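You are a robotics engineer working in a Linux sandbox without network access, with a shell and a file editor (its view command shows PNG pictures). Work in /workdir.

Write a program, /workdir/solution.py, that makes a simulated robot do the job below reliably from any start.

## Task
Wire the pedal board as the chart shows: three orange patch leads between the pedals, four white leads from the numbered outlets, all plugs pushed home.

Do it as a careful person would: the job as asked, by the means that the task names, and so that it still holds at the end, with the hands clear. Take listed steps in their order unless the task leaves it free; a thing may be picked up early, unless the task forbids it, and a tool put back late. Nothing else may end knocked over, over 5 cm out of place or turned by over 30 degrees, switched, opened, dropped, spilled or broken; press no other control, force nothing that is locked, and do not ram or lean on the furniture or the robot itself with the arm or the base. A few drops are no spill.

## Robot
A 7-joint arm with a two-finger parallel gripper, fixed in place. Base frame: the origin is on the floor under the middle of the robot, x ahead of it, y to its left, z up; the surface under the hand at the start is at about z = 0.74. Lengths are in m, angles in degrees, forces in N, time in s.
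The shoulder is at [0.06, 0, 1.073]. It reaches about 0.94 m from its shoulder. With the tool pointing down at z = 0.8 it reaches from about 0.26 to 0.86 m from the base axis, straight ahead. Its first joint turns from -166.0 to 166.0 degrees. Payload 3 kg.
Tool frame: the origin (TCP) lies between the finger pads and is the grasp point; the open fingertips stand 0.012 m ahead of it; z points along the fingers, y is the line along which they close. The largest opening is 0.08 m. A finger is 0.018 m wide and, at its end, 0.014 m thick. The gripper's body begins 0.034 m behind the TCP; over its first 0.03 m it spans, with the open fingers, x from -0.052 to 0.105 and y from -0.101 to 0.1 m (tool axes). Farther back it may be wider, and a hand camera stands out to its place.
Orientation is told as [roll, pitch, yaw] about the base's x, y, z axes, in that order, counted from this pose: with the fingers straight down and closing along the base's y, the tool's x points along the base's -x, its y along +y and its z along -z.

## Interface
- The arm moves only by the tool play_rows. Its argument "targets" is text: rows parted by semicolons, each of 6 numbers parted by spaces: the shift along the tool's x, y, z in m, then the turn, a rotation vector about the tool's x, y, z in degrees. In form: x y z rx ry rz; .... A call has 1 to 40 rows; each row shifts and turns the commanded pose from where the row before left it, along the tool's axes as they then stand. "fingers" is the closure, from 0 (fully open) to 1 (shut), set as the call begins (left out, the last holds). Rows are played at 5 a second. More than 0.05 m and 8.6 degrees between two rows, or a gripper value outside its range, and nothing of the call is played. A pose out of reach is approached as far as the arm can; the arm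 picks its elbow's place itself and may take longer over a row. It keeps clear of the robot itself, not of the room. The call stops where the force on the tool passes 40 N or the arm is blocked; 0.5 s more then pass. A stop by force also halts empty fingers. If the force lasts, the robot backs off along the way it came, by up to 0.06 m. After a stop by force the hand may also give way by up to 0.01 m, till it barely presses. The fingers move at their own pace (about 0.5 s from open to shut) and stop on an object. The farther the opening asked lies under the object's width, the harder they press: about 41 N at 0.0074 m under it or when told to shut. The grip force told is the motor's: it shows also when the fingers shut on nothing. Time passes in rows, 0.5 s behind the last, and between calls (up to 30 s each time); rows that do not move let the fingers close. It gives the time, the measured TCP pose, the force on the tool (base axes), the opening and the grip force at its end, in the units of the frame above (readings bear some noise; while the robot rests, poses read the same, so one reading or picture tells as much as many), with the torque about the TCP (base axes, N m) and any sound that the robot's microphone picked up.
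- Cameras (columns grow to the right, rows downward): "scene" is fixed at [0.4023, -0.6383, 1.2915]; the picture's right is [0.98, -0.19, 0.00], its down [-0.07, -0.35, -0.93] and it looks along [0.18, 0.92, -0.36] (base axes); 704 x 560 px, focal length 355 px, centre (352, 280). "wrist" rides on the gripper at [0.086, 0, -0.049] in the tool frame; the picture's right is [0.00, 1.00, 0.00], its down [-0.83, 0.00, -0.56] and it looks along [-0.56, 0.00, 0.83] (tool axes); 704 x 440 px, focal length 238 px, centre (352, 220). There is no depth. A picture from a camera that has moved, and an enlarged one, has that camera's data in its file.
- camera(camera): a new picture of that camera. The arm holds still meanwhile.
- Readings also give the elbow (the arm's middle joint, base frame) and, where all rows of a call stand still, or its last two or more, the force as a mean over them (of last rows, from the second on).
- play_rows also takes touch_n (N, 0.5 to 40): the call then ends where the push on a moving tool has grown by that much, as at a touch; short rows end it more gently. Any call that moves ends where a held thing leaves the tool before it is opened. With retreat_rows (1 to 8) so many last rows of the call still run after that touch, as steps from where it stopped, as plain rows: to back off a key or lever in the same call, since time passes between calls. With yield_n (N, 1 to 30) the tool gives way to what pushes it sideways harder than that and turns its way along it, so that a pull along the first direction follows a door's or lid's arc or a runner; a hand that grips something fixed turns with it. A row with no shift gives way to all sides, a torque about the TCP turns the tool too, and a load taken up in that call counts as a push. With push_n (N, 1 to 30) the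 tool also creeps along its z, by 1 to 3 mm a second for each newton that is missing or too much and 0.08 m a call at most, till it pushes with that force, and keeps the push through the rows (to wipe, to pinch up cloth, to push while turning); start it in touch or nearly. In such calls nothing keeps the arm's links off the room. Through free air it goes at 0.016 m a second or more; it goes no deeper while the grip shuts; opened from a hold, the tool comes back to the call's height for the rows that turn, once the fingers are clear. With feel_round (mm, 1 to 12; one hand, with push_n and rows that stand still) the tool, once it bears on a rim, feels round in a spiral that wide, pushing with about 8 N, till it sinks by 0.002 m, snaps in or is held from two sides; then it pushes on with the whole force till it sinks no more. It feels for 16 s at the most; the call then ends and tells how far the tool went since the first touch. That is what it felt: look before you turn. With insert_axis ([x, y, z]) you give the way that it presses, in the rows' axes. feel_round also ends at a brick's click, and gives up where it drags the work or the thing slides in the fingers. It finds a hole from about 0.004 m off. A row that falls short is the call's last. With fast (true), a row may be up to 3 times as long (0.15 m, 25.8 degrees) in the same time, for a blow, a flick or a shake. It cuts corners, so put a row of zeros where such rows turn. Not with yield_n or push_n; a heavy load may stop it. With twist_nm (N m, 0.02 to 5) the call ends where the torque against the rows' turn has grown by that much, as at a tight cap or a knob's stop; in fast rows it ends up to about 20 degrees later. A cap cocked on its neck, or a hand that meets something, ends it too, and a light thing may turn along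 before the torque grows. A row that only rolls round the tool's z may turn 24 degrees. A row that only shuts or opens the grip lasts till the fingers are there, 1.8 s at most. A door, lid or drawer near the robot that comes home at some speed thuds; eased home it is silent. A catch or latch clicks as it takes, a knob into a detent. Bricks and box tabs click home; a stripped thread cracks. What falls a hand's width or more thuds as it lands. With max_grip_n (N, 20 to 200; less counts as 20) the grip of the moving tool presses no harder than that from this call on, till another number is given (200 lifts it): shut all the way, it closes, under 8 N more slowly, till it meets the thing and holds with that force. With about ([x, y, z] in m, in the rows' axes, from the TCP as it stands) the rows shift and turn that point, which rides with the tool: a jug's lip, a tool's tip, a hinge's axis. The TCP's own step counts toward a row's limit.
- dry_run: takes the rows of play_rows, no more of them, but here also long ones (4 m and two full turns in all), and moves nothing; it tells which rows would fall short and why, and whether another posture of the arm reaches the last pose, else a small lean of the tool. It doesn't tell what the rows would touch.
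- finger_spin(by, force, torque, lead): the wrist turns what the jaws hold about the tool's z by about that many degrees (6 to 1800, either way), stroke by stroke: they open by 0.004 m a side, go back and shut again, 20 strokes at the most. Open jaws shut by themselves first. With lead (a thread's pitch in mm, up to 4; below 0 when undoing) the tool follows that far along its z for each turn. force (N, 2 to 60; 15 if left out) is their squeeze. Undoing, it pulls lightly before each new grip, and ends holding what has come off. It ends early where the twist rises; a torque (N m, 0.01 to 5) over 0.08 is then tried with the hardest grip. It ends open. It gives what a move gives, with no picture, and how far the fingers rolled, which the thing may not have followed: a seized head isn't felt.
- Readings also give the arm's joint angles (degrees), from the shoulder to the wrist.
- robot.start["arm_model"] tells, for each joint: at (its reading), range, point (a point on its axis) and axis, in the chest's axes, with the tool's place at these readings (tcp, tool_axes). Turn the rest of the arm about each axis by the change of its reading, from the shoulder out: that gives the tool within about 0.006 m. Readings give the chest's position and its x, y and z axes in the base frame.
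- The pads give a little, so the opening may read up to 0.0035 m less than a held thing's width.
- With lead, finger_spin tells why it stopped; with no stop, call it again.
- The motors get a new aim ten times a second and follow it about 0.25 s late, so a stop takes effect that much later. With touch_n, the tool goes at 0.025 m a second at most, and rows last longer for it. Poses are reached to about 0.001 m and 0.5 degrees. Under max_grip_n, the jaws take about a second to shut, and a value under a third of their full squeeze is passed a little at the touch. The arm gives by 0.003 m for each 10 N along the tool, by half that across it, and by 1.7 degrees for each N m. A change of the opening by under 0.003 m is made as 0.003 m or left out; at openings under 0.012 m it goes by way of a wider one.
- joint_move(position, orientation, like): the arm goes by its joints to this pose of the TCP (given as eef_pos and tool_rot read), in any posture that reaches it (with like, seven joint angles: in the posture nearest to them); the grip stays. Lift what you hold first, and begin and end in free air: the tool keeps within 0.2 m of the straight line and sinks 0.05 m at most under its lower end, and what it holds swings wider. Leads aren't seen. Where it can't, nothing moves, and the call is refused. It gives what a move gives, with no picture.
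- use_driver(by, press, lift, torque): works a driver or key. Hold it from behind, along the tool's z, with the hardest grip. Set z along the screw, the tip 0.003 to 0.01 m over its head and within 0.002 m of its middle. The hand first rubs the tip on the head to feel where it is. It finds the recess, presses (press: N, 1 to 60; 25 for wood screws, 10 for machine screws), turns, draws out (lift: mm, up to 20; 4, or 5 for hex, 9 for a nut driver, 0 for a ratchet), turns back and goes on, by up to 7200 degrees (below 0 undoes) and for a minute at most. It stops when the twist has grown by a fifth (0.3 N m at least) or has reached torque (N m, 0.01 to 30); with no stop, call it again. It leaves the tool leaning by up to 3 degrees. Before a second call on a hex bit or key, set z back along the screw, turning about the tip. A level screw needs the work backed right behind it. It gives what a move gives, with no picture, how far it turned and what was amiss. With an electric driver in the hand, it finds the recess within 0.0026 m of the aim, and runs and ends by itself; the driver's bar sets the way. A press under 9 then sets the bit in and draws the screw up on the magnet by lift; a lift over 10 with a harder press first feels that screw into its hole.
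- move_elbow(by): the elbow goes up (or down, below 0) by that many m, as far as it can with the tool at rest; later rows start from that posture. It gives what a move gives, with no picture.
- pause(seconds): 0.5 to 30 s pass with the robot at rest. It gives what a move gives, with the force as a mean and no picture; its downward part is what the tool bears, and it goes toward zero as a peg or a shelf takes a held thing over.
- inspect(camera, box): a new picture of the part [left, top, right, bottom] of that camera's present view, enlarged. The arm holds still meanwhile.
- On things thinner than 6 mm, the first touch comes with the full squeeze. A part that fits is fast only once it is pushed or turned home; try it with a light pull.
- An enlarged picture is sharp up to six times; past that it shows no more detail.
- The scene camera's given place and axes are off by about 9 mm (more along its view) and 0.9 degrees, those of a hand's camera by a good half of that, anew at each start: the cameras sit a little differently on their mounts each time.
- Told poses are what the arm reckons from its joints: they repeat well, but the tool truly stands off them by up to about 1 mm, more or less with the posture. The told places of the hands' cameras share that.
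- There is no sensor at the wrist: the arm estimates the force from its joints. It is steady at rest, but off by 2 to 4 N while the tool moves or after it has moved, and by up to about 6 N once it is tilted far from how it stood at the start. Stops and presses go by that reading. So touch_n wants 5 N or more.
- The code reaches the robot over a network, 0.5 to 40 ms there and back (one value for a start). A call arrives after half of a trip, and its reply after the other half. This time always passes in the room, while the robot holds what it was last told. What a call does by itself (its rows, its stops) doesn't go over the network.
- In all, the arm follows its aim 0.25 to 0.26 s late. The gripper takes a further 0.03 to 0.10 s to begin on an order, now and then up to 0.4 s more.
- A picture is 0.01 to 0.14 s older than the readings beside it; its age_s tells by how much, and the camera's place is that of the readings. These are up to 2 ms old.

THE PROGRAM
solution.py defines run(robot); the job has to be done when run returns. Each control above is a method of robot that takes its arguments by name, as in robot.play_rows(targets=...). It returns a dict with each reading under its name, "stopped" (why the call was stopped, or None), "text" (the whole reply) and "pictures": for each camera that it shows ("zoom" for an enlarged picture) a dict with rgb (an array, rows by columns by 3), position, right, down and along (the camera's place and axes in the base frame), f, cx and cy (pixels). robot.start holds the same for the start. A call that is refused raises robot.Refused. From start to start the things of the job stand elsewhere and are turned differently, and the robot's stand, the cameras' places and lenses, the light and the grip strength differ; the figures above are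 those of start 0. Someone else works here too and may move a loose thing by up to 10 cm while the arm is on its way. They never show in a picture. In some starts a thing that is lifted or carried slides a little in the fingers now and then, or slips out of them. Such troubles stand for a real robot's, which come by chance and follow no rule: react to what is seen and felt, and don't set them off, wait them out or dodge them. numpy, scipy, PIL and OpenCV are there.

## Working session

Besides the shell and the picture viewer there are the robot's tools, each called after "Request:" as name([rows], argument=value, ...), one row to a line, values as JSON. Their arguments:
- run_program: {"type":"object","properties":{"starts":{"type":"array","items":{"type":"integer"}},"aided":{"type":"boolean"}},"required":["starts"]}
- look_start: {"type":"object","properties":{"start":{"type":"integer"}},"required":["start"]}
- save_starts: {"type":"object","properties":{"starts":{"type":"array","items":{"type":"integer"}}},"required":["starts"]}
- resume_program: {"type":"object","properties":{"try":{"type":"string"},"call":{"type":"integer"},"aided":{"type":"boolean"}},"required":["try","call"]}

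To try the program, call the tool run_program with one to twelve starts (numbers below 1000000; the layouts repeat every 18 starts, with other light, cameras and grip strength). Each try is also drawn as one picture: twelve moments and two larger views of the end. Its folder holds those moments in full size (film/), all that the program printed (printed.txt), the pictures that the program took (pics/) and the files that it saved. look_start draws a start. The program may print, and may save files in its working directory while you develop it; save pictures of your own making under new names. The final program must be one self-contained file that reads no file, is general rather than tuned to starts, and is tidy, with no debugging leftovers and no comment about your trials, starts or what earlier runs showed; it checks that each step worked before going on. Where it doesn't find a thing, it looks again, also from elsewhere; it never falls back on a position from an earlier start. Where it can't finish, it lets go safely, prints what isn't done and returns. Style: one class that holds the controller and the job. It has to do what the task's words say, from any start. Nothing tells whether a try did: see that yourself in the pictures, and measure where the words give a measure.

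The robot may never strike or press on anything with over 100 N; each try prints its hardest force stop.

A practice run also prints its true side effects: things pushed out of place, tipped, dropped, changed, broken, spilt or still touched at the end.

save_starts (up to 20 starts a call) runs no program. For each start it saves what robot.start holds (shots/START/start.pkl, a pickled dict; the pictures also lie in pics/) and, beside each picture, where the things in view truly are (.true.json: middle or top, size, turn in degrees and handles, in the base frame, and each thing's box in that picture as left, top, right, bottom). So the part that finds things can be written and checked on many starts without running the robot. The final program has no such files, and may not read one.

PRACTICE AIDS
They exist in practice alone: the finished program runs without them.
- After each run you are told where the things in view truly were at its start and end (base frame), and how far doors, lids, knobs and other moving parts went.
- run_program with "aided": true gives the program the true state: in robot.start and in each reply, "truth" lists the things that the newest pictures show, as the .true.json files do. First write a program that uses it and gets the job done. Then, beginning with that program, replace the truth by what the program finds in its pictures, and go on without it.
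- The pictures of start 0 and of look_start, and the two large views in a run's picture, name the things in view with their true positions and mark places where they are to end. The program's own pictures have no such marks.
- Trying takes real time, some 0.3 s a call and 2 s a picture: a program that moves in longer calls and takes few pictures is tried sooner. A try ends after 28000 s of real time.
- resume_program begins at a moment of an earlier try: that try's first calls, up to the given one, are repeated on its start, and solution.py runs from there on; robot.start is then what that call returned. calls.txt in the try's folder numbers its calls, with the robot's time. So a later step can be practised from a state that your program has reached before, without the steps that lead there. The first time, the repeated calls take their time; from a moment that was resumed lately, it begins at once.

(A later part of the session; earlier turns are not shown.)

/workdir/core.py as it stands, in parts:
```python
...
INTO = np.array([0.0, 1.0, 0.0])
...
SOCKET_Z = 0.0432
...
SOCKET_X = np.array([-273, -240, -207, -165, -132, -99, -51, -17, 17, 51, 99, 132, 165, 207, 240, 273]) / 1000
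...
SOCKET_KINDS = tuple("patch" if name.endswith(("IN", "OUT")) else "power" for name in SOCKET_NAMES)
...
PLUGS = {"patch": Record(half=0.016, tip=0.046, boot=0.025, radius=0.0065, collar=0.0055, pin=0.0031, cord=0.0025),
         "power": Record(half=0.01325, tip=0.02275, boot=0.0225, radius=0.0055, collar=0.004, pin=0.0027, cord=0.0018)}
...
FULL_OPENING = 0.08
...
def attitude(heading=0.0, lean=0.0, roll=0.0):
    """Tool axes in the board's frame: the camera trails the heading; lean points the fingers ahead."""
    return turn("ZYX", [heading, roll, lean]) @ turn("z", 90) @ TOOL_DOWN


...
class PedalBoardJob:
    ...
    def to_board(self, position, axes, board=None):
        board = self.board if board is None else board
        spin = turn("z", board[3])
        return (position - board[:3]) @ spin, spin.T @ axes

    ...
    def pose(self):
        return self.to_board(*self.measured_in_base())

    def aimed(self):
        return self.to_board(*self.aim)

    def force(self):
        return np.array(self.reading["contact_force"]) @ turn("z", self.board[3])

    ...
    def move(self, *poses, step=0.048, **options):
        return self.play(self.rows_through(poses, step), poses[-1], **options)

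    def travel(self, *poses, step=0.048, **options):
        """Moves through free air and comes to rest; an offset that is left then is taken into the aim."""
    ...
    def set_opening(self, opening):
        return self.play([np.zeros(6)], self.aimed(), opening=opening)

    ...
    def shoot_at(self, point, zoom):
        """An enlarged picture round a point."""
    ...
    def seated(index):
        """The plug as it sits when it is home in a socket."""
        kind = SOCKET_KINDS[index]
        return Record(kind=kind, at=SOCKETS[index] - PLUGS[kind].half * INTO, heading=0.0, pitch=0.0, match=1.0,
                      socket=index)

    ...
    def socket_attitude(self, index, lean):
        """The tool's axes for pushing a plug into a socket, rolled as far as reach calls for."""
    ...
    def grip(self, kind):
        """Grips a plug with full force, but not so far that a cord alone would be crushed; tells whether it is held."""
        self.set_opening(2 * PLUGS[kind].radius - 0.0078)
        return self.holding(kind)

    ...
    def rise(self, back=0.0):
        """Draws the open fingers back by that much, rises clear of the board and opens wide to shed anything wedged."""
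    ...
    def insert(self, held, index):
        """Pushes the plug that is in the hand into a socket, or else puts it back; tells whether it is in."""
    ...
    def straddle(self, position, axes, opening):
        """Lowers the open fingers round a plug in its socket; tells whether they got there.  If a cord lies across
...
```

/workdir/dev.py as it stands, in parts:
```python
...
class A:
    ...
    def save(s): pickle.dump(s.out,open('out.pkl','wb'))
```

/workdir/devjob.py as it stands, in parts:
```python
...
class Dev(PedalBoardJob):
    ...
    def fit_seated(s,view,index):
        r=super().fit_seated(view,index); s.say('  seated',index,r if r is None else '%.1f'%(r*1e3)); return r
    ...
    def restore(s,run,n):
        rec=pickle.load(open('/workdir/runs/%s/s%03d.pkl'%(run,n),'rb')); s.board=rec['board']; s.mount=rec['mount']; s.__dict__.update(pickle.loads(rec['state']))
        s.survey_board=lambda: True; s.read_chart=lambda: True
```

View /workdir/runs/023_start137/film.png

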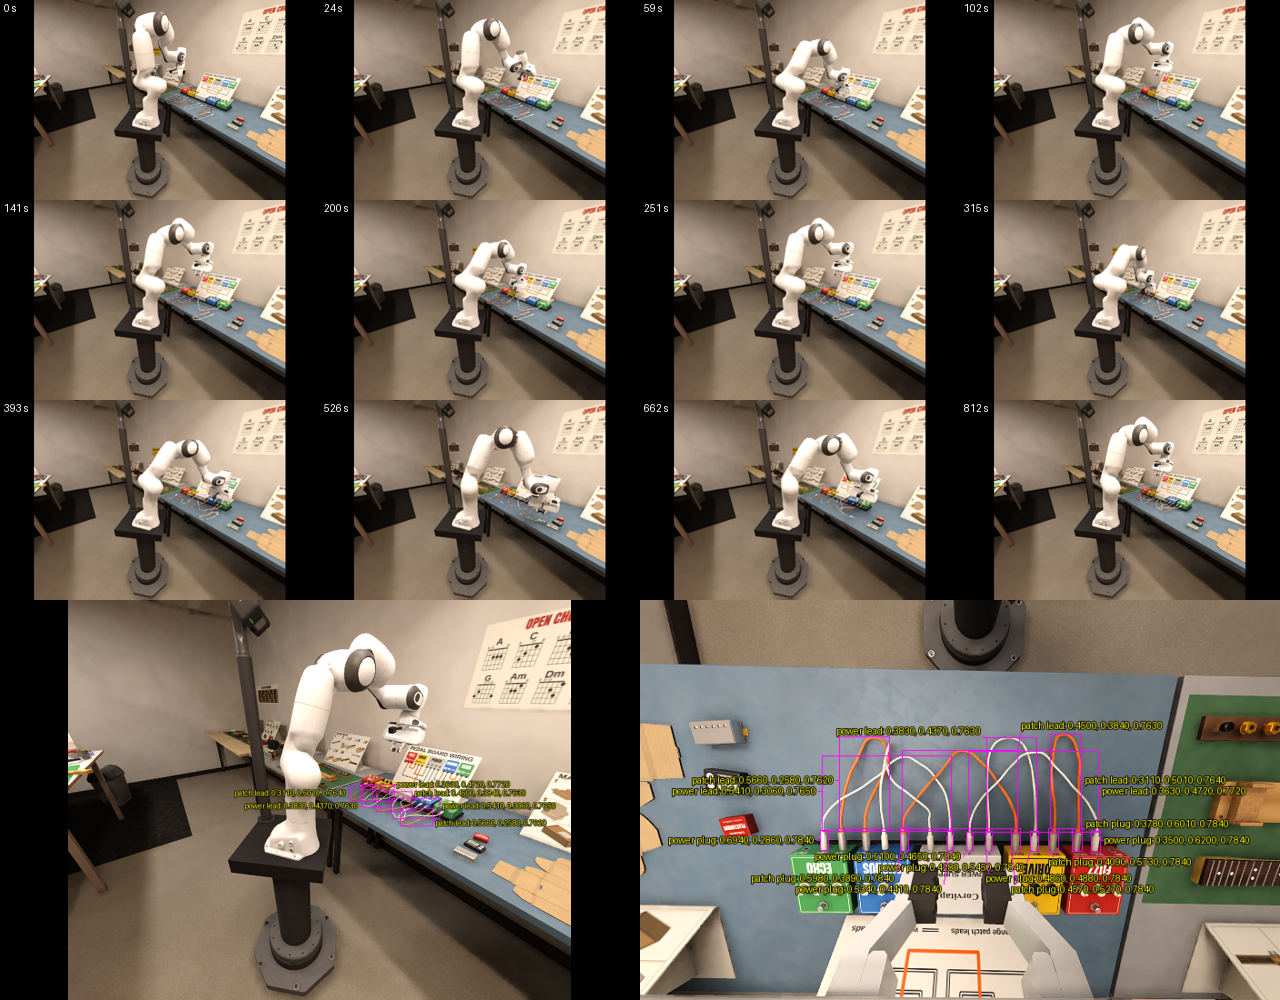

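```bash
cd /workdir && cat > tmp/fin.py <<'E'
import sys,glob,cv2,numpy as np
from PIL import Image
tiles=[]
for d in sorted(glob.glob('runs/'+sys.argv[1])):
    P=sorted(glob.glob(d+'/pics/*.png'),key=lambda p:int(p.split('/')[-1].split('_')[0]))
    w=[p for p in P if 'wrist' in p][-1]
    im=np.array(Image.open(w).convert('RGB'))[90:300,160:544]
    im=cv2.resize(im,None,fx=1.35,fy=1.35,interpolation=cv2.INTER_CUBIC); cv2.putText(im,d[-3:],(4,18),0,0.6,(255,255,0),2); tiles.append(im)
while len(tiles)%3: tiles.append(tiles[0]*0)
Image.fromarray(np.vstack([np.hstack(tiles[i:i+3]) for i in range(0,len(tiles),3)])).save('tmp/a.png')
E
python3 tmp/fin.py '023_*'
cat > tmp/seat.py <<'E'
import numpy as np,sys; sys.path.insert(0,'/workdir')
from core import SOCKET_X,SOCKET_KINDS,PLUGS
from scipy.optimize import least_squares
# true end positions (mm) of the plug pairs, as listed after the run
T={128:"w288,714,348,659 o237,769,269,741 w208,785,374,637 o318,697,465,565 w399,614,566,466",
129:"w332,608,389,551 o285,667,315,637 w258,686,413,527 o361,590,499,448 w460,477,517,419",
130:"w209,687,361,524 o237,668,266,638 w283,609,338,549 o310,588,445,444 w384,499,536,336",
131:"w322,750,479,593 o351,733,380,702 w399,675,456,617 o614,470,644,441 w529,545,585,487",
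133:"w769,281,774,58 o778,206,777,248 w770,173,773,92 o780,140,784,-58 w775,-10,777,-91",
134:"w278,605,331,544 o233,665,260,633 w204,684,354,519 o305,584,438,439 w378,494,527,329",
135:"w332,770,490,613 o360,752,389,722 w408,694,466,637 o437,676,577,536 w537,564,595,507",
136:"w383,685,544,531 o411,667,442,639 w461,610,519,554 o490,593,632,456 w569,507,730,354",
137:"w350,620,510,465 o378,601,409,573 w428,545,486,488 o457,527,598,389 w534,441,694,286",
138:"w329,778,486,621 o357,761,386,730 w405,702,461,644 o434,684,572,543 w534,572,590,514",
139:"w220,712,371,548 o248,693,277,662 w294,633,348,574 o321,613,455,468 w395,523,544,358",
140:"w232,827,386,666 o260,809,288,777 w307,749,362,690 o335,730,471,587 w433,616,489,559"}
chart={(2,3),(5,10),(12,13),(1,7),(4,6),(8,14),(9,11)}
for s,t in T.items():
    P=np.array([[float(v) for v in g[1:].split(',')] for g in t.split()]).reshape(-1,2); K=[k for g in t.split() for k in [g[0]]*2]
    u=np.linalg.svd(P-P.mean(0))[2][0]; u*=-np.sign(u[1]); n=np.array([-u[1],u[0]])
    x=P@u; x+=-240-x.min(); idx=[int(np.abs(SOCKET_X*1e3-v).argmin()) for v in x]
    y=P@n+[PLUGS['power' if k=='w' else 'patch'].half*1e3 for k in K]
    A=np.c_[x,np.ones(len(x))]; r=y-A@np.linalg.lstsq(A,y,rcond=None)[0]
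    W=[tuple(sorted(idx[i:i+2])) for i in range(0,len(idx),2)]
    ok=all(w in chart for w in W) and all((k=='w')==(SOCKET_KINDS[i]=='power') for k,i in zip(K,idx))
    print(s,W,ok,'x err %.1f'%np.abs(x-SOCKET_X[idx]*1e3).max(),'depth spread %.1f..%.1f'%(r.min(),r.max()))
E
python3 tmp/seat.py
```

```text
128 [(4, 6), (2, 3), (1, 7), (5, 10), (8, 14)] True x err 1.0 depth spread -5.5..7.0
129 [(4, 6), (2, 3), (1, 7), (5, 10), (9, 11)] True x err 1.0 depth spread -5.3..7.3
130 [(1, 7), (2, 3), (4, 6), (5, 10), (8, 14)] True x err 0.5 depth spread -5.8..7.0
131 [(1, 7), (2, 3), (4, 6), (12, 13), (9, 11)] True x err 1.0 depth spread -5.8..7.6
133 [(1, 7), (2, 3), (4, 6), (5, 10), (9, 11)] True x err 0.2 depth spread -5.8..7.7
134 [(4, 6), (2, 3), (1, 7), (5, 10), (8, 14)] True x err 0.9 depth spread -6.0..7.8
135 [(1, 7), (2, 3), (4, 6), (5, 10), (9, 11)] True x err 0.8 depth spread -5.3..7.6
136 [(1, 7), (2, 3), (4, 6), (5, 10), (8, 14)] True x err 0.8 depth spread -5.1..6.5
137 [(1, 7), (2, 3), (4, 6), (5, 10), (8, 14)] True x err 0.5 depth spread -5.3..6.9
138 [(1, 7), (2, 3), (4, 6), (5, 10), (9, 11)] True x err 1.3 depth spread -5.8..7.1
139 [(1, 7), (2, 3), (4, 6), (5, 10), (8, 14)] True x err 0.8 depth spread -6.2..7.7
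140 [(1, 7), (2, 3), (4, 6), (5, 10), (9, 11)] True x err 0.7 depth spread -5.3..7.1
```

View /workdir/tmp/a.png

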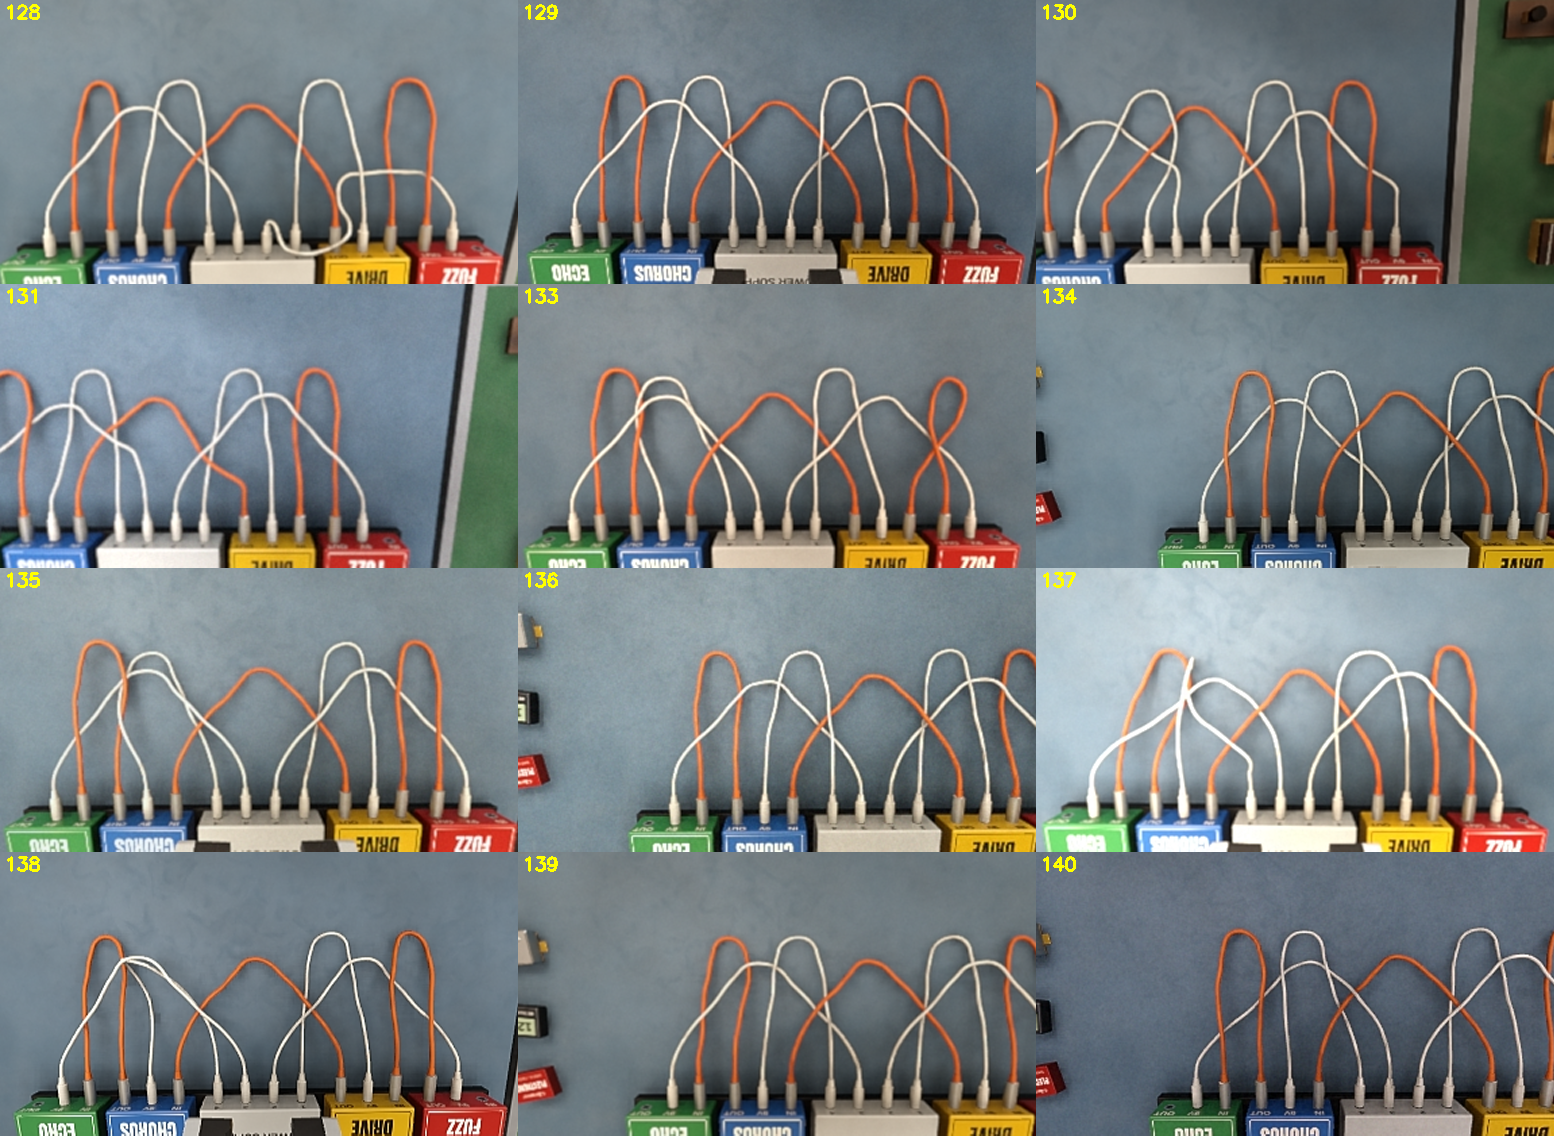

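```bash
cd /workdir && cat >> tmp/seat.py <<'E'
print()
for s,t in T.items():
    P=np.array([[float(v) for v in g[1:].split(',')] for g in t.split()]).reshape(-1,2); K=np.array([k=='o' for g in t.split() for k in [g[0]]*2])
    u=np.linalg.svd(P-P.mean(0))[2][0]; u*=-np.sign(u[1]); n=np.array([-u[1],u[0]]); x,y=P@u,P@n
    A=np.c_[x,np.ones(len(x)),K]; c=np.linalg.lstsq(A,y,rcond=None)[0]; r=y-A@c
    print(s,'orange ahead of white by %.1f'%c[2],'residual %.1f..%.1f'%(r.min(),r.max()))
print('expected if middle spans boot..tip:',[(k,round(((g.tip-g.boot)/2-g.half)*1e3,1)) for k,g in PLUGS.items()])
E
python3 tmp/seat.py | tail -14
cat > tmp/fin2.py <<'E'
import sys,glob,cv2,numpy as np
from PIL import Image
rows=[]
for s in sys.argv[1:]:
    d='runs/023_start'+s
    P=sorted(glob.glob(d+'/pics/*.png'),key=lambda p:int(p.split('/')[-1].split('_')[0]))
    k=max(i for i,p in enumerate(P) if 'wrist' in p); Z=P[k+3:]; print(s,len(Z),Image.open(Z[0]).size)
    t=[]
    for p in Z[::-1][:4]:
        im=np.array(Image.open(p).convert('RGB')); h,w=im.shape[:2]
        t.append(cv2.resize(im[int(.25*h):int(.72*h),int(.14*w):int(.86*w)],(390,160),interpolation=cv2.INTER_AREA))
    r=np.hstack(t); cv2.putText(r,s,(4,18),0,0.6,(255,255,0),2); rows.append(r)
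Image.fromarray(np.vstack(rows)).save('tmp/a.png')
E
python3 tmp/fin2.py 128 129 130 131 133 134 && cp tmp/a.png tmp/b.png && python3 tmp/fin2.py 135 136 137 138 139 140
```

```text
128 orange ahead of white by 7.5 residual -0.7..0.5
129 orange ahead of white by 7.1 residual -0.9..0.7
130 orange ahead of white by 7.0 residual -0.9..0.9
131 orange ahead of white by 7.6 residual -1.0..1.0
133 orange ahead of white by 7.9 residual -1.0..0.5
134 orange ahead of white by 7.5 residual -0.8..1.2
135 orange ahead of white by 7.2 residual -0.9..0.6
136 orange ahead of white by 7.1 residual -0.6..0.6
137 orange ahead of white by 6.9 residual -1.1..0.8
138 orange ahead of white by 7.3 residual -0.9..0.9
139 orange ahead of white by 7.3 residual -0.8..0.7
140 orange ahead of white by 7.1 residual -1.1..0.8
expected if middle spans boot..tip: [('patch', -5.5), ('power', -13.1)]
128 4 (704, 440)
129 4 (704, 440)
130 4 (704, 440)
131 4 (704, 440)
133 4 (704, 440)
134 4 (704, 440)
135 4 (704, 440)
136 4 (704, 440)
137 4 (704, 440)
138 4 (704, 440)
139 4 (704, 440)
140 4 (704, 440)
```

View /workdir/tmp/b.png

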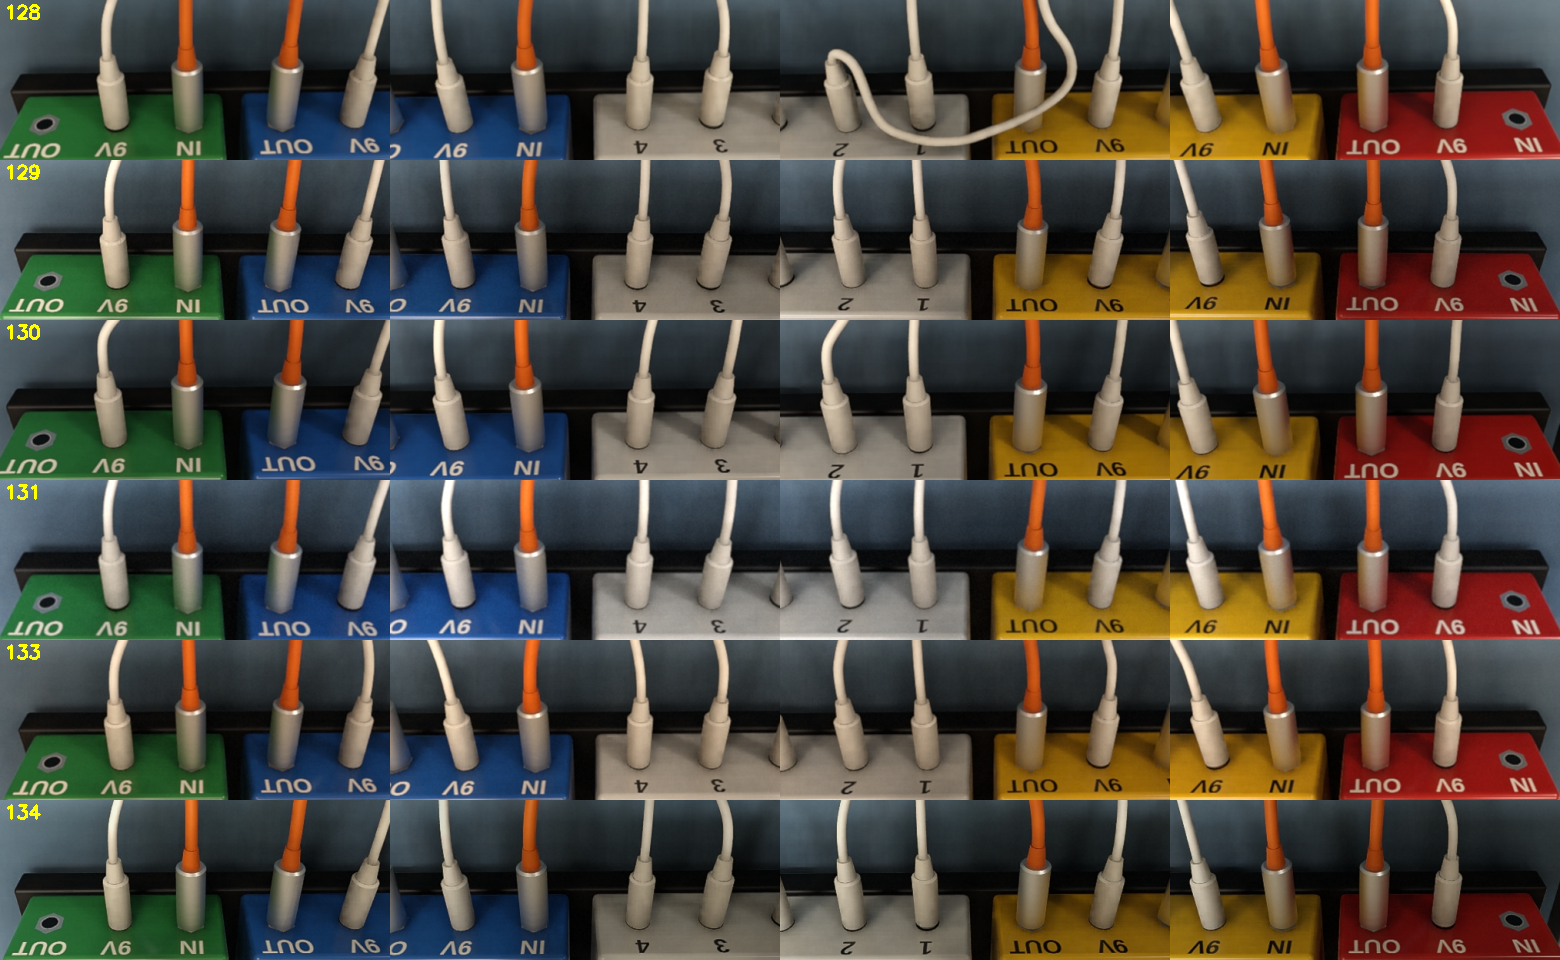

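View /workdir/tmp/a.png

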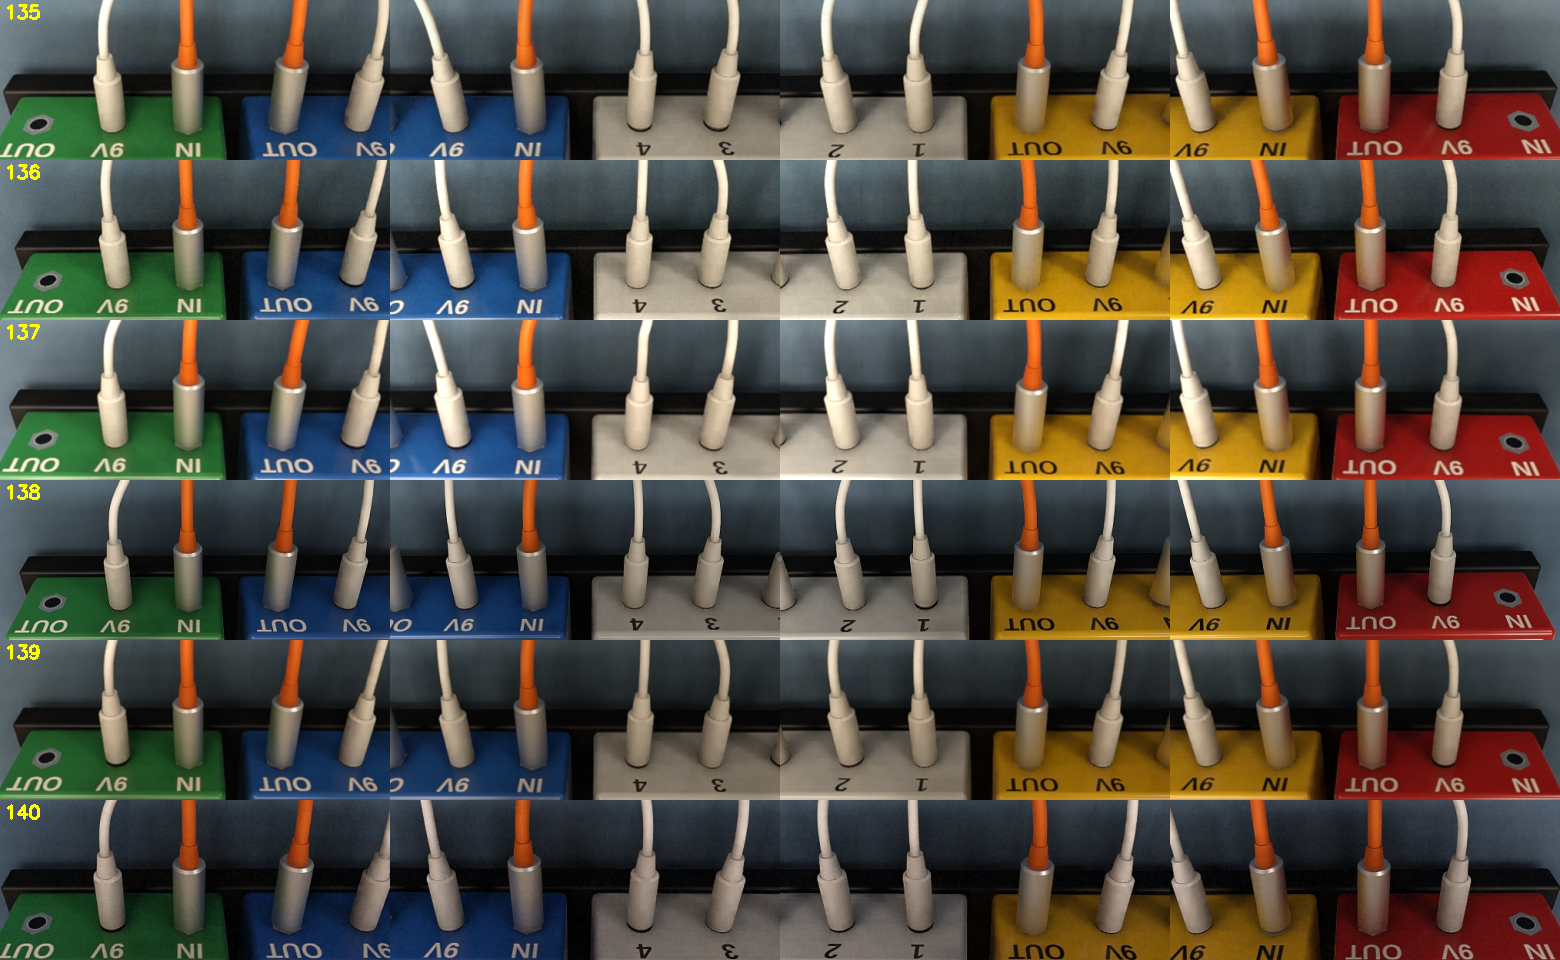

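```bash
cd /workdir && cat tmp/creep.py | cut -c1-220; grep -h "snap" runs/022_start120/log.txt | head -5 | cut -c1-220; grep -h -i "SEAT\|stands" runs/022_start12[0-2]/log.txt | cut -c1-200 | head -14; head -5 runs/023_start130/calls.txt; awk '{print $4}' runs/023_start130/calls.txt | sort | uniq -c; cat runs/023_start130/pics/$(ls runs/023_start130/pics | grep json | tail -1)
```

```text
import sys,re; sys.path.insert(0,'/workdir')
from off import *
def strip(v): return ortho(v,z=PEDAL_TOP,cell=0.0005,box=(-.35,.35,-.06,0.16)).min(2).astype(np.float32)
for r in sys.argv[1:]:
  for d in sorted(glob.glob('runs/'+r)):
    run=d[5:]; ref=None; out=[]; last=np.zeros(4); ev=''; F=0; b0=None
    for l in open(d+'/log.txt'):
        m=re.match(r'STEP (\w+) .* -> (\w+)',l)
        if m: ev=m.group(1)[:2]+m.group(2); F=0
        if l.startswith('  shove'): ev+='h'
        m=re.search(r'F \[\s*(\S+)\s+(\S+)\s+(\S+?)\s*\]',l)
        if m: F=max(F,-float(m.group(2)))
        m=re.match(r'OVER s(\d+)',l)
        if m:
            j,v=load(run,int(m.group(1)))
            if b0 is None: b0=j.board
            S=strip(j.view_of(v.picture,b0))
            if ref is None: ref=S; continue
            sh=[]
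            for x in (-0.24,0.24):
                c=int((x+.35)/.0005); T=ref[255:315,c-85:c+85]
                p=peak(cv2.matchTemplate(S[255-100:315+100,c-85-100:c+85+100],T,cv2.TM_CCOEFF_NORMED))
                sh+=list((p[0]-100)*[.5,-.5]) if p is not None and p[1]>.5 else [np.nan]*2
            sh=np.array(sh); dd=sh-last; last=sh
            out.append('%s/%d%s'%(ev,F,'' if np.abs(dd).max()<0.8 else '[L%.0f,%.1f R%.1f]'%(dd[0],dd[1],dd[3])))
            if np.isnan(sh).any() or len(out)>16: break
    print(run[9:],' '.join(out))
    [press] t58 n1 at [164.9 -17.7  48.7] err [-0.6 -3.  -1.5] 0.3 F [ -1. -10.   1.] gap 11.5 q4 77 {'touch_n': 38} heard: snap r8
    [press] t93 n1 at [207.  -18.5  50.9] err [-0.2 -3.1 -0.8] 0.2 F [ -2. -13.   2.] gap 11.2 q4 84 {'touch_n': 38} heard: snap r8
    [press] t130 n1 at [ 51.1 -14.6  51. ] err [-0.  -4.6  0.1] 0.5 F [  0. -17.   3.] gap 9.8 q4 75 {'touch_n': 38} heard: snap r6
    [press] t177 n8 at [131.9 -18.1  53.5] err [-0.4 -3.9 -0.3] 0.2 F [ -1. -14.   3.] gap 9.1 q4 84 {'touch_n': 38} heard: snap r13
    [press] t228 n8 at [-51.1 -14.2  50.8] err [ 0.4 -5.6 -0.5] 0.6 F [  3. -23.   6.] gap 9.5 q4 67 {'touch_n': 38} heard: snap r14
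SEATS s109 [1, 2, 3, 4, 5, 6, 7, 8, 9, 10, 11, 12, 13, 14]
    [stands_out] t618 n8 at [-203.9  -40.2  130. ] err [ 0.1 -0.2  0. ] 0.1 F [-1. -2.  0.] gap 79.8 q4 56 r24
    shot 109 stands_out
  seated 1 -1.0
  seated 2 -1.2
  seated 3 -0.7
    [stands_out] t620 n4 at [-74.1 -40.  130.6] err [ 0.7 -0.   0.6] 0.1 F [-1. -2.  1.] gap 79.8 q4 77 r4
    shot 110 stands_out
  seated 4 -1.1
  seated 5 -0.9
  seated 6 -0.7
  seated 7 -0.9
    [stands_out] t622 n5 at [ 75.5 -40.1 130.1] err [ 0.8 -0.1  0.1] 0.1 F [ 1. -2.  1.] gap 79.8 q4 86 r5
    shot 111 stands_out
1 2.6 s play_rows
2 2.6 s camera
3 4.9 s play_rows
4 4.9 s camera
5 7.6 s play_rows
     56 camera
    157 inspect
    580 play_rows
{"position": [0.4296, 0.2864, 0.9195], "right": [-0.6848, 0.7287, 0.0046], "down": [0.605, 0.5651, 0.561], "along": [0.4062, 0.3869, -0.8278], "f": 523.9, "cx": 356.4, "cy": 176.0, "age_s": 0.081}
```

```bash
cd /workdir && for s in 128 129 130 131 133 134 135 136 137 138 139 140; do echo $s $(ls runs/023_start$s/pics/*wrist.png | wc -l) $(grep -c . runs/023_start$s/calls.txt) $(grep -v "play_rows$\|inspect$\|camera$" runs/023_start$s/calls.txt | head -5 | tr '\n' '|'); done
```

```text
128 18 393
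129 22 391
130 57 793
131 37 516
133 29 498
134 31 498
135 18 404
136 32 507
137 33 522
138 18 404
139 23 428
140 26 453
```

```bash
cd /workdir && cat > tmp/dist.py <<'E'
import glob,re,numpy as np,sys; sys.path.insert(0,'/workdir')
from core import SOCKET_KINDS
rows=[]
for d in sorted(glob.glob('runs/022_*')):
    L=open(d+'/log.txt').read().split('\n'); idx=None; snap={}; seat={}
    for l in L:
        m=re.match(r'STEP (\w+) .* -> (\d+)',l)
        if m: idx=int(m.group(2))
        if 'snap' in l:
            m=re.search(r'\[(\w+)\] t\d+ n(\d+).*F \[\s*(\S+)\s+(\S+)\s+(\S+?)\s*\]',l); snap[idx]=(m.group(1),int(m.group(2)),float(m.group(4)))
        m=re.match(r'\s+seated (\d+) (\S+)',l)
        if m and m.group(2)!='None': seat[int(m.group(1))]=float(m.group(2))
    print(d[-3:],' '.join('%d:%.1f/%s%d,%.0f'%(i,seat[i],snap[i][0][0],snap[i][1],-snap[i][2]) for i in sorted(seat) if SOCKET_KINDS[i]=='power' and i in snap))
    rows+=[(SOCKET_KINDS[i],v) for i,v in seat.items()]
for k in ('patch','power'):
    v=np.array([x for kk,x in rows if kk==k]); print(k,np.histogram(v,np.arange(-2,1.6,0.25))[0])
E
python3 tmp/dist.py; grep -n "pull_out" runs/02[02]_*/log.txt | cut -c1-170 | head -30
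```

```text
117 1:-1.4/p8,12 4:-0.6/p1,14 6:-0.9/p1,9 7:-2.0/p1,14 8:-0.8/p8,27 9:-0.6/p8,16 11:-1.0/p8,13 14:-1.0/p8,17
118 1:-1.7/p8,15 4:0.5/p1,13 6:-0.6/p8,18 7:-0.3/p8,15 8:0.7/p1,13 9:0.4/p8,17 11:0.4/p8,18 14:0.8/p1,7
119 1:0.1/p8,14 4:-1.1/p8,15 6:0.5/p1,10 7:-0.3/p1,10 8:-0.7/p8,12 9:-0.1/p1,8 11:0.4/p1,10 14:-0.6/p8,9
120 1:-1.0/p8,23 4:-1.1/p8,22 6:-0.7/p8,23 7:-0.9/p8,14 8:-0.8/p8,21 9:0.5/p1,17 11:-1.0/p8,14 14:-0.4/p1,11
121 1:-1.5/p8,13 4:-0.4/p8,14 6:0.2/p1,10 7:-0.9/p8,14 8:0.3/p1,16 9:-0.2/p8,15 11:-1.2/p8,15 14:-1.4/p1,9
122 1:-1.6/p8,11 4:0.1/p1,9 6:1.0/p1,8 7:-1.3/p8,16 8:0.9/p1,10 9:-1.2/p8,14 11:-0.4/p8,15 14:0.1/p8,16
123 1:-0.1/p8,13 4:-0.4/p8,9 6:-1.1/p8,13 7:0.8/p1,12 8:-1.8/p8,10 9:0.5/p1,8 11:0.3/p1,7 14:-1.0/p8,13
124 1:-0.4/p8,10 4:-1.0/p8,15 6:-0.3/p8,13 7:-1.5/p8,9 8:1.0/p1,15 9:-0.2/p8,11 11:-0.3/p8,12 14:-0.5/p8,16
125 1:0.1/p1,14 4:-1.0/p8,20 6:-0.8/p8,18 7:-1.9/p8,18 8:-0.6/p8,14 9:0.2/p1,8 11:-0.7/p8,19 14:-1.1/p8,14
126 1:-1.8/p8,7 4:-0.8/p8,12 6:-0.7/p8,14 7:-0.7/p8,12 8:0.5/p1,10 9:0.8/p1,8 11:0.5/p1,7 14:-0.1/p8,12
127 1:0.4/p1,11 4:-0.5/p1,9 6:0.1/p8,11 7:0.1/p1,9 8:-1.5/p8,16 9:-0.4/p8,14 11:-1.0/p8,13 14:-1.2/p8,15
132 1:-1.7/p8,8 4:-1.3/p8,10 6:-1.8/p8,11 7:0.2/p8,15 8:-0.4/p8,12 9:0.5/p1,6 11:-1.1/p8,12 14:-1.1/p8,8
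patch [ 1  0  3  9 18 10  9  3  6  4  3  2  2  2]
power [ 5  3  7  9 15 10 13  5  9  6  8  4  2  0]
runs/020_start106/log.txt:296:    [pull_out] t329 n1 at [ 18.6 -14.   48.7] err [ 0.1  3.9 -0.1] 0.2 F [-3. 14.  2.] gap 9.2 q4 106 {'touch_n': 38} r6
runs/020_start106/log.txt:297:    [pull_out] t330 n1 at [ 18.5 -17.5  48.5] err [-0.1  4.5 -0.3] 0.2 F [-1. 16.  1.] gap 9.2 q4 107 {'touch_n': 38} r7
runs/020_start106/log.txt:298:    [pull_out] t330 n1 at [ 17.8 -26.1  48.6] err [-0.7 -0.2 -0.2] 0.3 F [ 1.  2. -0.] gap 9.2 q4 109 {'touch_n': 38} heard: pop r7
runs/020_start106/log.txt:299:    [pull_out] t332 n1 at [ 17.7 -44.1  49.1] err [-0.9 -0.6  0.3] 0.4 F [ 1.  1. -0.] gap 9.2 q4 113 {'touch_n': 38} r11
runs/020_start112/log.txt:871:    [pull_out] t1048 n1 at [240.5 -13.3  49.2] err [ 0.1  3.9 -0.1] 0.7 F [ 2. 12.  0.] gap 9.7 q4 117 {'touch_n': 38} r6
runs/020_start112/log.txt:872:    [pull_out] t1049 n1 at [240.8 -16.4  49.4] err [0.3 4.8 0.1] 0.8 F [ 3. 14. -1.] gap 9.7 q4 117 {'touch_n': 38} r7
runs/020_start112/log.txt:873:    [pull_out] t1050 n1 at [240.1 -24.7  49.2] err [-0.3  0.5 -0.1] 0.5 F [ 1.  1. -1.] gap 9.7 q4 119 {'touch_n': 38} heard: pop r6
runs/020_start112/log.txt:874:    [pull_out] t1051 n1 at [239.9 -42.4  49.4] err [-0.5  0.3  0.1] 0.4 F [ 1.  1. -0.] gap 9.7 q4 122 {'touch_n': 38} r13
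runs/022_start127/log.txt:511:    [pull_out] t509 n1 at [ 16.8 -13.5  49.5] err [ 0.1  3.9 -0.1] 0.5 F [ 1. 10.  1.] gap 9.5 q4 100 {'touch_n': 38} r6
runs/022_start127/log.txt:512:    [pull_out] t510 n1 at [ 16.8 -16.4  49.5] err [ 0.1  5.  -0.1] 0.4 F [-0. 14.  2.] gap 9.5 q4 101 {'touch_n': 38} r8
runs/022_start127/log.txt:513:    [pull_out] t510 n1 at [ 16.6 -25.4  49.7] err [-0.1  0.   0.1] 0.4 F [ 1. -2. -1.] gap 9.5 q4 103 {'touch_n': 38} heard: pop r9
runs/022_start127/log.txt:514:    [pull_out] t512 n1 at [ 16.5 -43.1  49.8] err [-0.2 -0.2  0.2] 0.4 F [ 3. -0.  1.] gap 9.5 q4 107 {'touch_n': 38} r16
```

```bash
cd /workdir && cp solution.py tmp/final_v10.py && sed -n '/def restore/,$p' devjob.py | cut -c1-240; cat dev.py | cut -c1-200; grep -n "^OVER\|^STEP\|^RESULT" runs/022_start118/log.txt | head -12 | cut -c1-110; awk '$2>125 && $2<165' runs/022_start118/calls.txt | tail -32
```

```text
    def restore(s,run,n):
        rec=pickle.load(open('/workdir/runs/%s/s%03d.pkl'%(run,n),'rb')); s.board=rec['board']; s.mount=rec['mount']; s.__dict__.update(pickle.loads(rec['state']))
        s.survey_board=lambda: True; s.read_chart=lambda: True
import numpy as np, pickle, time
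from scipy.spatial.transform import Rotation as Rot
R0=np.diag([-1.,1,-1])
def pose(r):
    return np.array(r['eef_pos']), Rot.from_euler('xyz',r['tool_rot'],degrees=True).as_matrix()@R0
def ori(yaw,pitch=0,roll=0):
    return Rot.from_euler('xyz',[roll,pitch,yaw],degrees=True).as_matrix()@R0
class A:
    def __init__(s,robot):
        s.r=robot; s.p,s.R=pose(robot.start); s.out=[]; s.last=robot.start
    def go(s,p,R,step=0.04,still=2,tag='',**k):
        p=np.array(p,float)
        rv=Rot.from_matrix(s.R.T@R).as_rotvec()
        n=int(max(np.linalg.norm(p-s.p)/step,np.degrees(np.linalg.norm(rv))/8))+1
        rows=[];Rc=s.R
        for i in range(n):
            d=Rc.T@(p-s.p)/n
            rows.append(' '.join('%.6f'%v for v in list(d)+list(np.degrees(rv/n))))
            Rc=Rc@Rot.from_rotvec(rv/n).as_matrix()
        rows+=['0 0 0 0 0 0']*still
        t=time.time()
        r=s.r.play_rows(targets='; '.join(rows),**k)
        s.p,s.R=pose(r); s.last=r
        extra=[l for l in r['text'].split('\n') if not l.split(':')[0] in ('time','eef_pos','tool_rot','contact_force','moment','finger_gap','grip_force','joint angles','elbow','chest position','chest
        print(tag,'t',r['time'],'err',np.round((s.p-p)*1e3,1),np.round(np.degrees(Rot.from_matrix(s.R@R.T).as_rotvec()),1),'F',r['contact_force'],'gap',r['finger_gap'],r['grip_force'],r['stopped'],ext
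        return r
    def shot(s,box=None,cam='wrist',tag=''):
        t=time.time()
        if box is None: r=s.r.camera(camera=cam); pic=r['pictures'][cam]
        else: r=s.r.inspect(camera=cam,box=box); pic=r['pictures']['zoom']
        s.out.append(dict(pic=pic,tag=tag,last={k:v for k,v in s.last.items() if k!='pictures'},truth=r.get('truth'),real=time.time()-t))
        return pic
    def save(s): pickle.dump(s.out,open('out.pkl','wb'))
28:OVER s8 pa(140,-78,6.5|2 m0.80)-pa(182,-76,6.5|1 m0.79):7 pa(-17,-137,6.5|5 m0.80)-pa(25,-132,6.5|3 m0.85):
29:STEP take pa(182,-76,6.5|1 m0.79) -> 13 cost 0.0 s11 cpu 54.9
59:RESULT 13 True t 68 real 279
64:OVER s15 pa(-11,-137,6.5|-6 m0.69)-pa(25,-132,6.5|3 m0.86):7 pa(-202,-126,6.5|2 m0.92)-pa(-160,-125,6.5|2 m
65:STEP take pa(118,-68,6.5|32 m0.86) -> 12 cost 2.0 s18 cpu 13.1
96:RESULT 12 True t 114 real 463
101:OVER s22 pa(-16,-137,6.5|5 m0.81)-pa(25,-132,6.5|3 m0.85):7 pa(-202,-126,6.5|2 m0.92)-pa(-160,-125,6.5|2 m
102:STEP take po(-15,-51,5.5|8 m0.99) -> 8 cost 1.2 s25 cpu 16.4
131:RESULT 8 True t 150 real 623
136:OVER s29 pa(-17,-137,6.5|5 m0.87)-pa(23,-132,6.5|6 m0.90):7 pa(-203,-126,6.5|2 m0.92)-pa(-161,-125,6.5|2 m
137:STEP take po(-54,-81,5.5|10 m0.99) -> 6 cost 0.0 s32 cpu 11.1
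167:RESULT 6 True t 190 real 796
74 133.4 s play_rows
75 133.4 s inspect
76 135.2 s play_rows
77 135.2 s inspect
78 136.5 s play_rows
79 138.0 s play_rows
80 138.9 s play_rows
81 140.2 s play_rows
82 141.3 s play_rows
83 141.3 s inspect
84 143.0 s play_rows
85 143.0 s inspect
86 144.9 s play_rows
87 145.9 s play_rows
88 146.6 s play_rows
89 147.3 s play_rows
90 148.2 s play_rows
91 149.3 s play_rows
92 150.5 s play_rows
93 152.7 s play_rows
94 152.7 s camera
95 152.8 s inspect
96 152.8 s inspect
```

```bash
cd /workdir && cat > solution.py <<'E'
import sys; sys.path.insert(0,'/workdir')
from devjob import *
def run(robot):
    s=Dev(robot); s.restore('022_start118',31); i=8
    s.bench=None
    def look(tag):
        s.travel((np.array([SOCKET_X[i],-0.04,0.13]),attitude()),opening=FULL_OPENING); s.travel(s.aimed())
        v=s.shoot_at(np.array([SOCKET_X[i],-0.015,SOCKET_Z]),5)
        T=[t for t in s.robot.truth or [] if 'plug' in t['name']]
        P=[(s.to_board(np.array(t['centre']),np.eye(3))[0]*1e3).round(2) for t in T]
        print(tag,'out %.2f'%(1e3*s.fit_seated(v,i)),[p for p in P if p[2]>30])
    def strain(steps):
        plug=s.seated(i); axes=s.socket_attitude(i,0)
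        ok=s.straddle(plug.at-axes@np.array([0,0,0.006]),axes,0.017) and s.grip('power'); p=s.aimed()[0]; f=[]
        for d in steps:
            s.move((p+d*INTO,axes),touch_n=38); f.append((round(s.force()[1],1),[l for l in s.reading['text'].split('\n') if 'heard' in l]))
        s.move((np.array([p[0],s.pose()[0][1],p[2]]),axes))
        print('grip',ok,'forces',f); s.set_opening(0.016); s.rise()
    look('as snapped')
    strain([-0.002,-0.003,0]); look('after light pull')
    strain([0.003,0.006,0.008,0.004,0]); look('after hard push')
E
```

```text
(no output)
```

Request:
resume_program(try="022_start118", call=96, aided=true)

```text
start 118: the program crashed; ended at 156 s after 2 calls; force stops 0; side effects: none; picture: runs/024_start118/film.png
truly, at the start (base frame, m): power lead middle [0.26, 0.603, 0.742]; power plug middle [0.333, 0.691, 0.745], turned 129.0 degrees; power plug middle [0.36, 0.659, 0.745], turned 129.0 degrees; patch lead middle [0.271, 0.48, 0.743]; patch plug middle [0.338, 0.584, 0.746], turned 138.0 degrees; patch plug middle [0.369, 0.556, 0.746], turned 138.0 degrees; power lead middle [0.39, 0.425, 0.742]; power plug middle [0.434, 0.53, 0.745], turned 146.0 degrees; power plug middle [0.469, 0.507, 0.745], turned 146.0 degrees; patch lead middle [0.404, 0.342, 0.744]; patch plug middle [0.464, 0.449, 0.746], turned 141.0 degrees; patch plug middle [0.497, 0.424, 0.746], turned 139.0 degrees; power lead middle [0.469, 0.397, 0.742]; power plug middle [0.517, 0.501, 0.745], turned 144.0 degrees; power plug middle [0.551, 0.476, 0.745], turned 144.0 degrees; patch lead middle [0.553, 0.278, 0.743]
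truly, at the end (base frame, m): power lead middle [0.26, 0.603, 0.742]; power plug middle [0.333, 0.691, 0.745], turned 129.0 degrees; power plug middle [0.36, 0.659, 0.745], turned 129.0 degrees; patch lead middle [0.271, 0.48, 0.743]; patch plug middle [0.338, 0.584, 0.746], turned 138.0 degrees; patch plug middle [0.369, 0.556, 0.746], turned 138.0 degrees; power lead middle [0.39, 0.425, 0.742]; power plug middle [0.434, 0.53, 0.745], turned 146.0 degrees; power plug middle [0.469, 0.507, 0.745], turned 146.0 degrees; patch lead middle [0.405, 0.341, 0.744]; patch plug middle [0.464, 0.449, 0.746], turned 141.0 degrees; patch plug middle [0.497, 0.423, 0.746], turned 140.0 degrees; power lead middle [0.5, 0.407, 0.753]; power plug middle [0.568, 0.507, 0.784], turned 136.0 degrees; power plug middle [0.562, 0.479, 0.745], turned 161.0 degrees; patch lead middle [0.614, 0.309, 0.765]
Traceback (most recent call last):
  File "solution.py", line 19, in run
    look('as snapped')
    ~~~~^^^^^^^^^^^^^^
  File "solution.py", line 8, in look
    v=s.shoot_at(np.array([SOCKET_X[i],-0.015,SOCKET_Z]),5)
  File "/workdir/core.py", line 471, in shoot_at
    lens = self.robot.start["pictures"]["wrist"]
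           ~~~~~~~~~~~~~~~~~~~~~~~~~~~~^^^^^^^^^
KeyError: 'wrist'
```

```bash
cd /workdir && cp solution.py tmp/pulltest.py && cp tmp/final_v10.py solution.py && md5sum solution.py
```

```text
dc6d901487d483aecdfde6153540a26f  solution.py
```

```bash
cd /workdir && sed "s/    s.bench=None/    s.robot.start['pictures']['wrist']=robot.camera(camera='wrist')['pictures']['wrist']/" tmp/pulltest.py > solution.py && grep -n "camera" solution.py
```

```text
5:    s.robot.start['pictures']['wrist']=robot.camera(camera='wrist')['pictures']['wrist']
```

Request:
resume_program(try="022_start118", call=96, aided=true)

```text
start 118: the program ran to its end; ended at 183 s after 36 calls; force stops 0; side effects: none; picture: runs/025_start118/film.png
truly, at the start (base frame, m): power lead middle [0.26, 0.603, 0.742]; power plug middle [0.333, 0.691, 0.745], turned 129.0 degrees; power plug middle [0.36, 0.659, 0.745], turned 129.0 degrees; patch lead middle [0.271, 0.48, 0.743]; patch plug middle [0.338, 0.584, 0.746], turned 138.0 degrees; patch plug middle [0.369, 0.556, 0.746], turned 138.0 degrees; power lead middle [0.39, 0.425, 0.742]; power plug middle [0.434, 0.53, 0.745], turned 146.0 degrees; power plug middle [0.469, 0.507, 0.745], turned 146.0 degrees; patch lead middle [0.404, 0.342, 0.744]; patch plug middle [0.464, 0.449, 0.746], turned 141.0 degrees; patch plug middle [0.497, 0.424, 0.746], turned 139.0 degrees; power lead middle [0.469, 0.397, 0.742]; power plug middle [0.517, 0.501, 0.745], turned 144.0 degrees; power plug middle [0.551, 0.476, 0.745], turned 144.0 degrees; patch lead middle [0.553, 0.278, 0.743]
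truly, at the end (base frame, m): power lead middle [0.26, 0.603, 0.742]; power plug middle [0.333, 0.691, 0.745], turned 129.0 degrees; power plug middle [0.36, 0.659, 0.745], turned 129.0 degrees; patch lead middle [0.271, 0.48, 0.743]; patch plug middle [0.338, 0.584, 0.746], turned 138.0 degrees; patch plug middle [0.369, 0.556, 0.746], turned 138.0 degrees; power lead middle [0.39, 0.425, 0.742]; power plug middle [0.434, 0.53, 0.745], turned 146.0 degrees; power plug middle [0.469, 0.507, 0.745], turned 146.0 degrees; patch lead middle [0.405, 0.341, 0.744]; patch plug middle [0.464, 0.449, 0.746], turned 141.0 degrees; patch plug middle [0.497, 0.423, 0.746], turned 141.0 degrees; power lead middle [0.5, 0.407, 0.753]; power plug middle [0.568, 0.507, 0.784], turned 136.0 degrees; power plug middle [0.563, 0.479, 0.745], turned 162.0 degrees; patch lead middle [0.614, 0.309, 0.765]
as snapped out -0.47 [array([ 17.46, -12.71,  44.16])]
grip True forces [(np.float64(7.2), []), (np.float64(7.2), []), (np.float64(-0.2), [])]
after light pull out -0.51 [array([ 17.46, -12.71,  44.16])]
grip True forces [(np.float64(-9.9), []), (np.float64(-19.4), []), (np.float64(-21.8), []), (np.float64(-8.7), []), (np.float64(7.9), [])]
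after hard push out -0.57 [array([ 17.46, -12.71,  44.16])]
```

```bash
cd /workdir && cp solution.py tmp/pulltest.py && cp tmp/final_v10.py solution.py && md5sum solution.py
```

```text
dc6d901487d483aecdfde6153540a26f  solution.py
```

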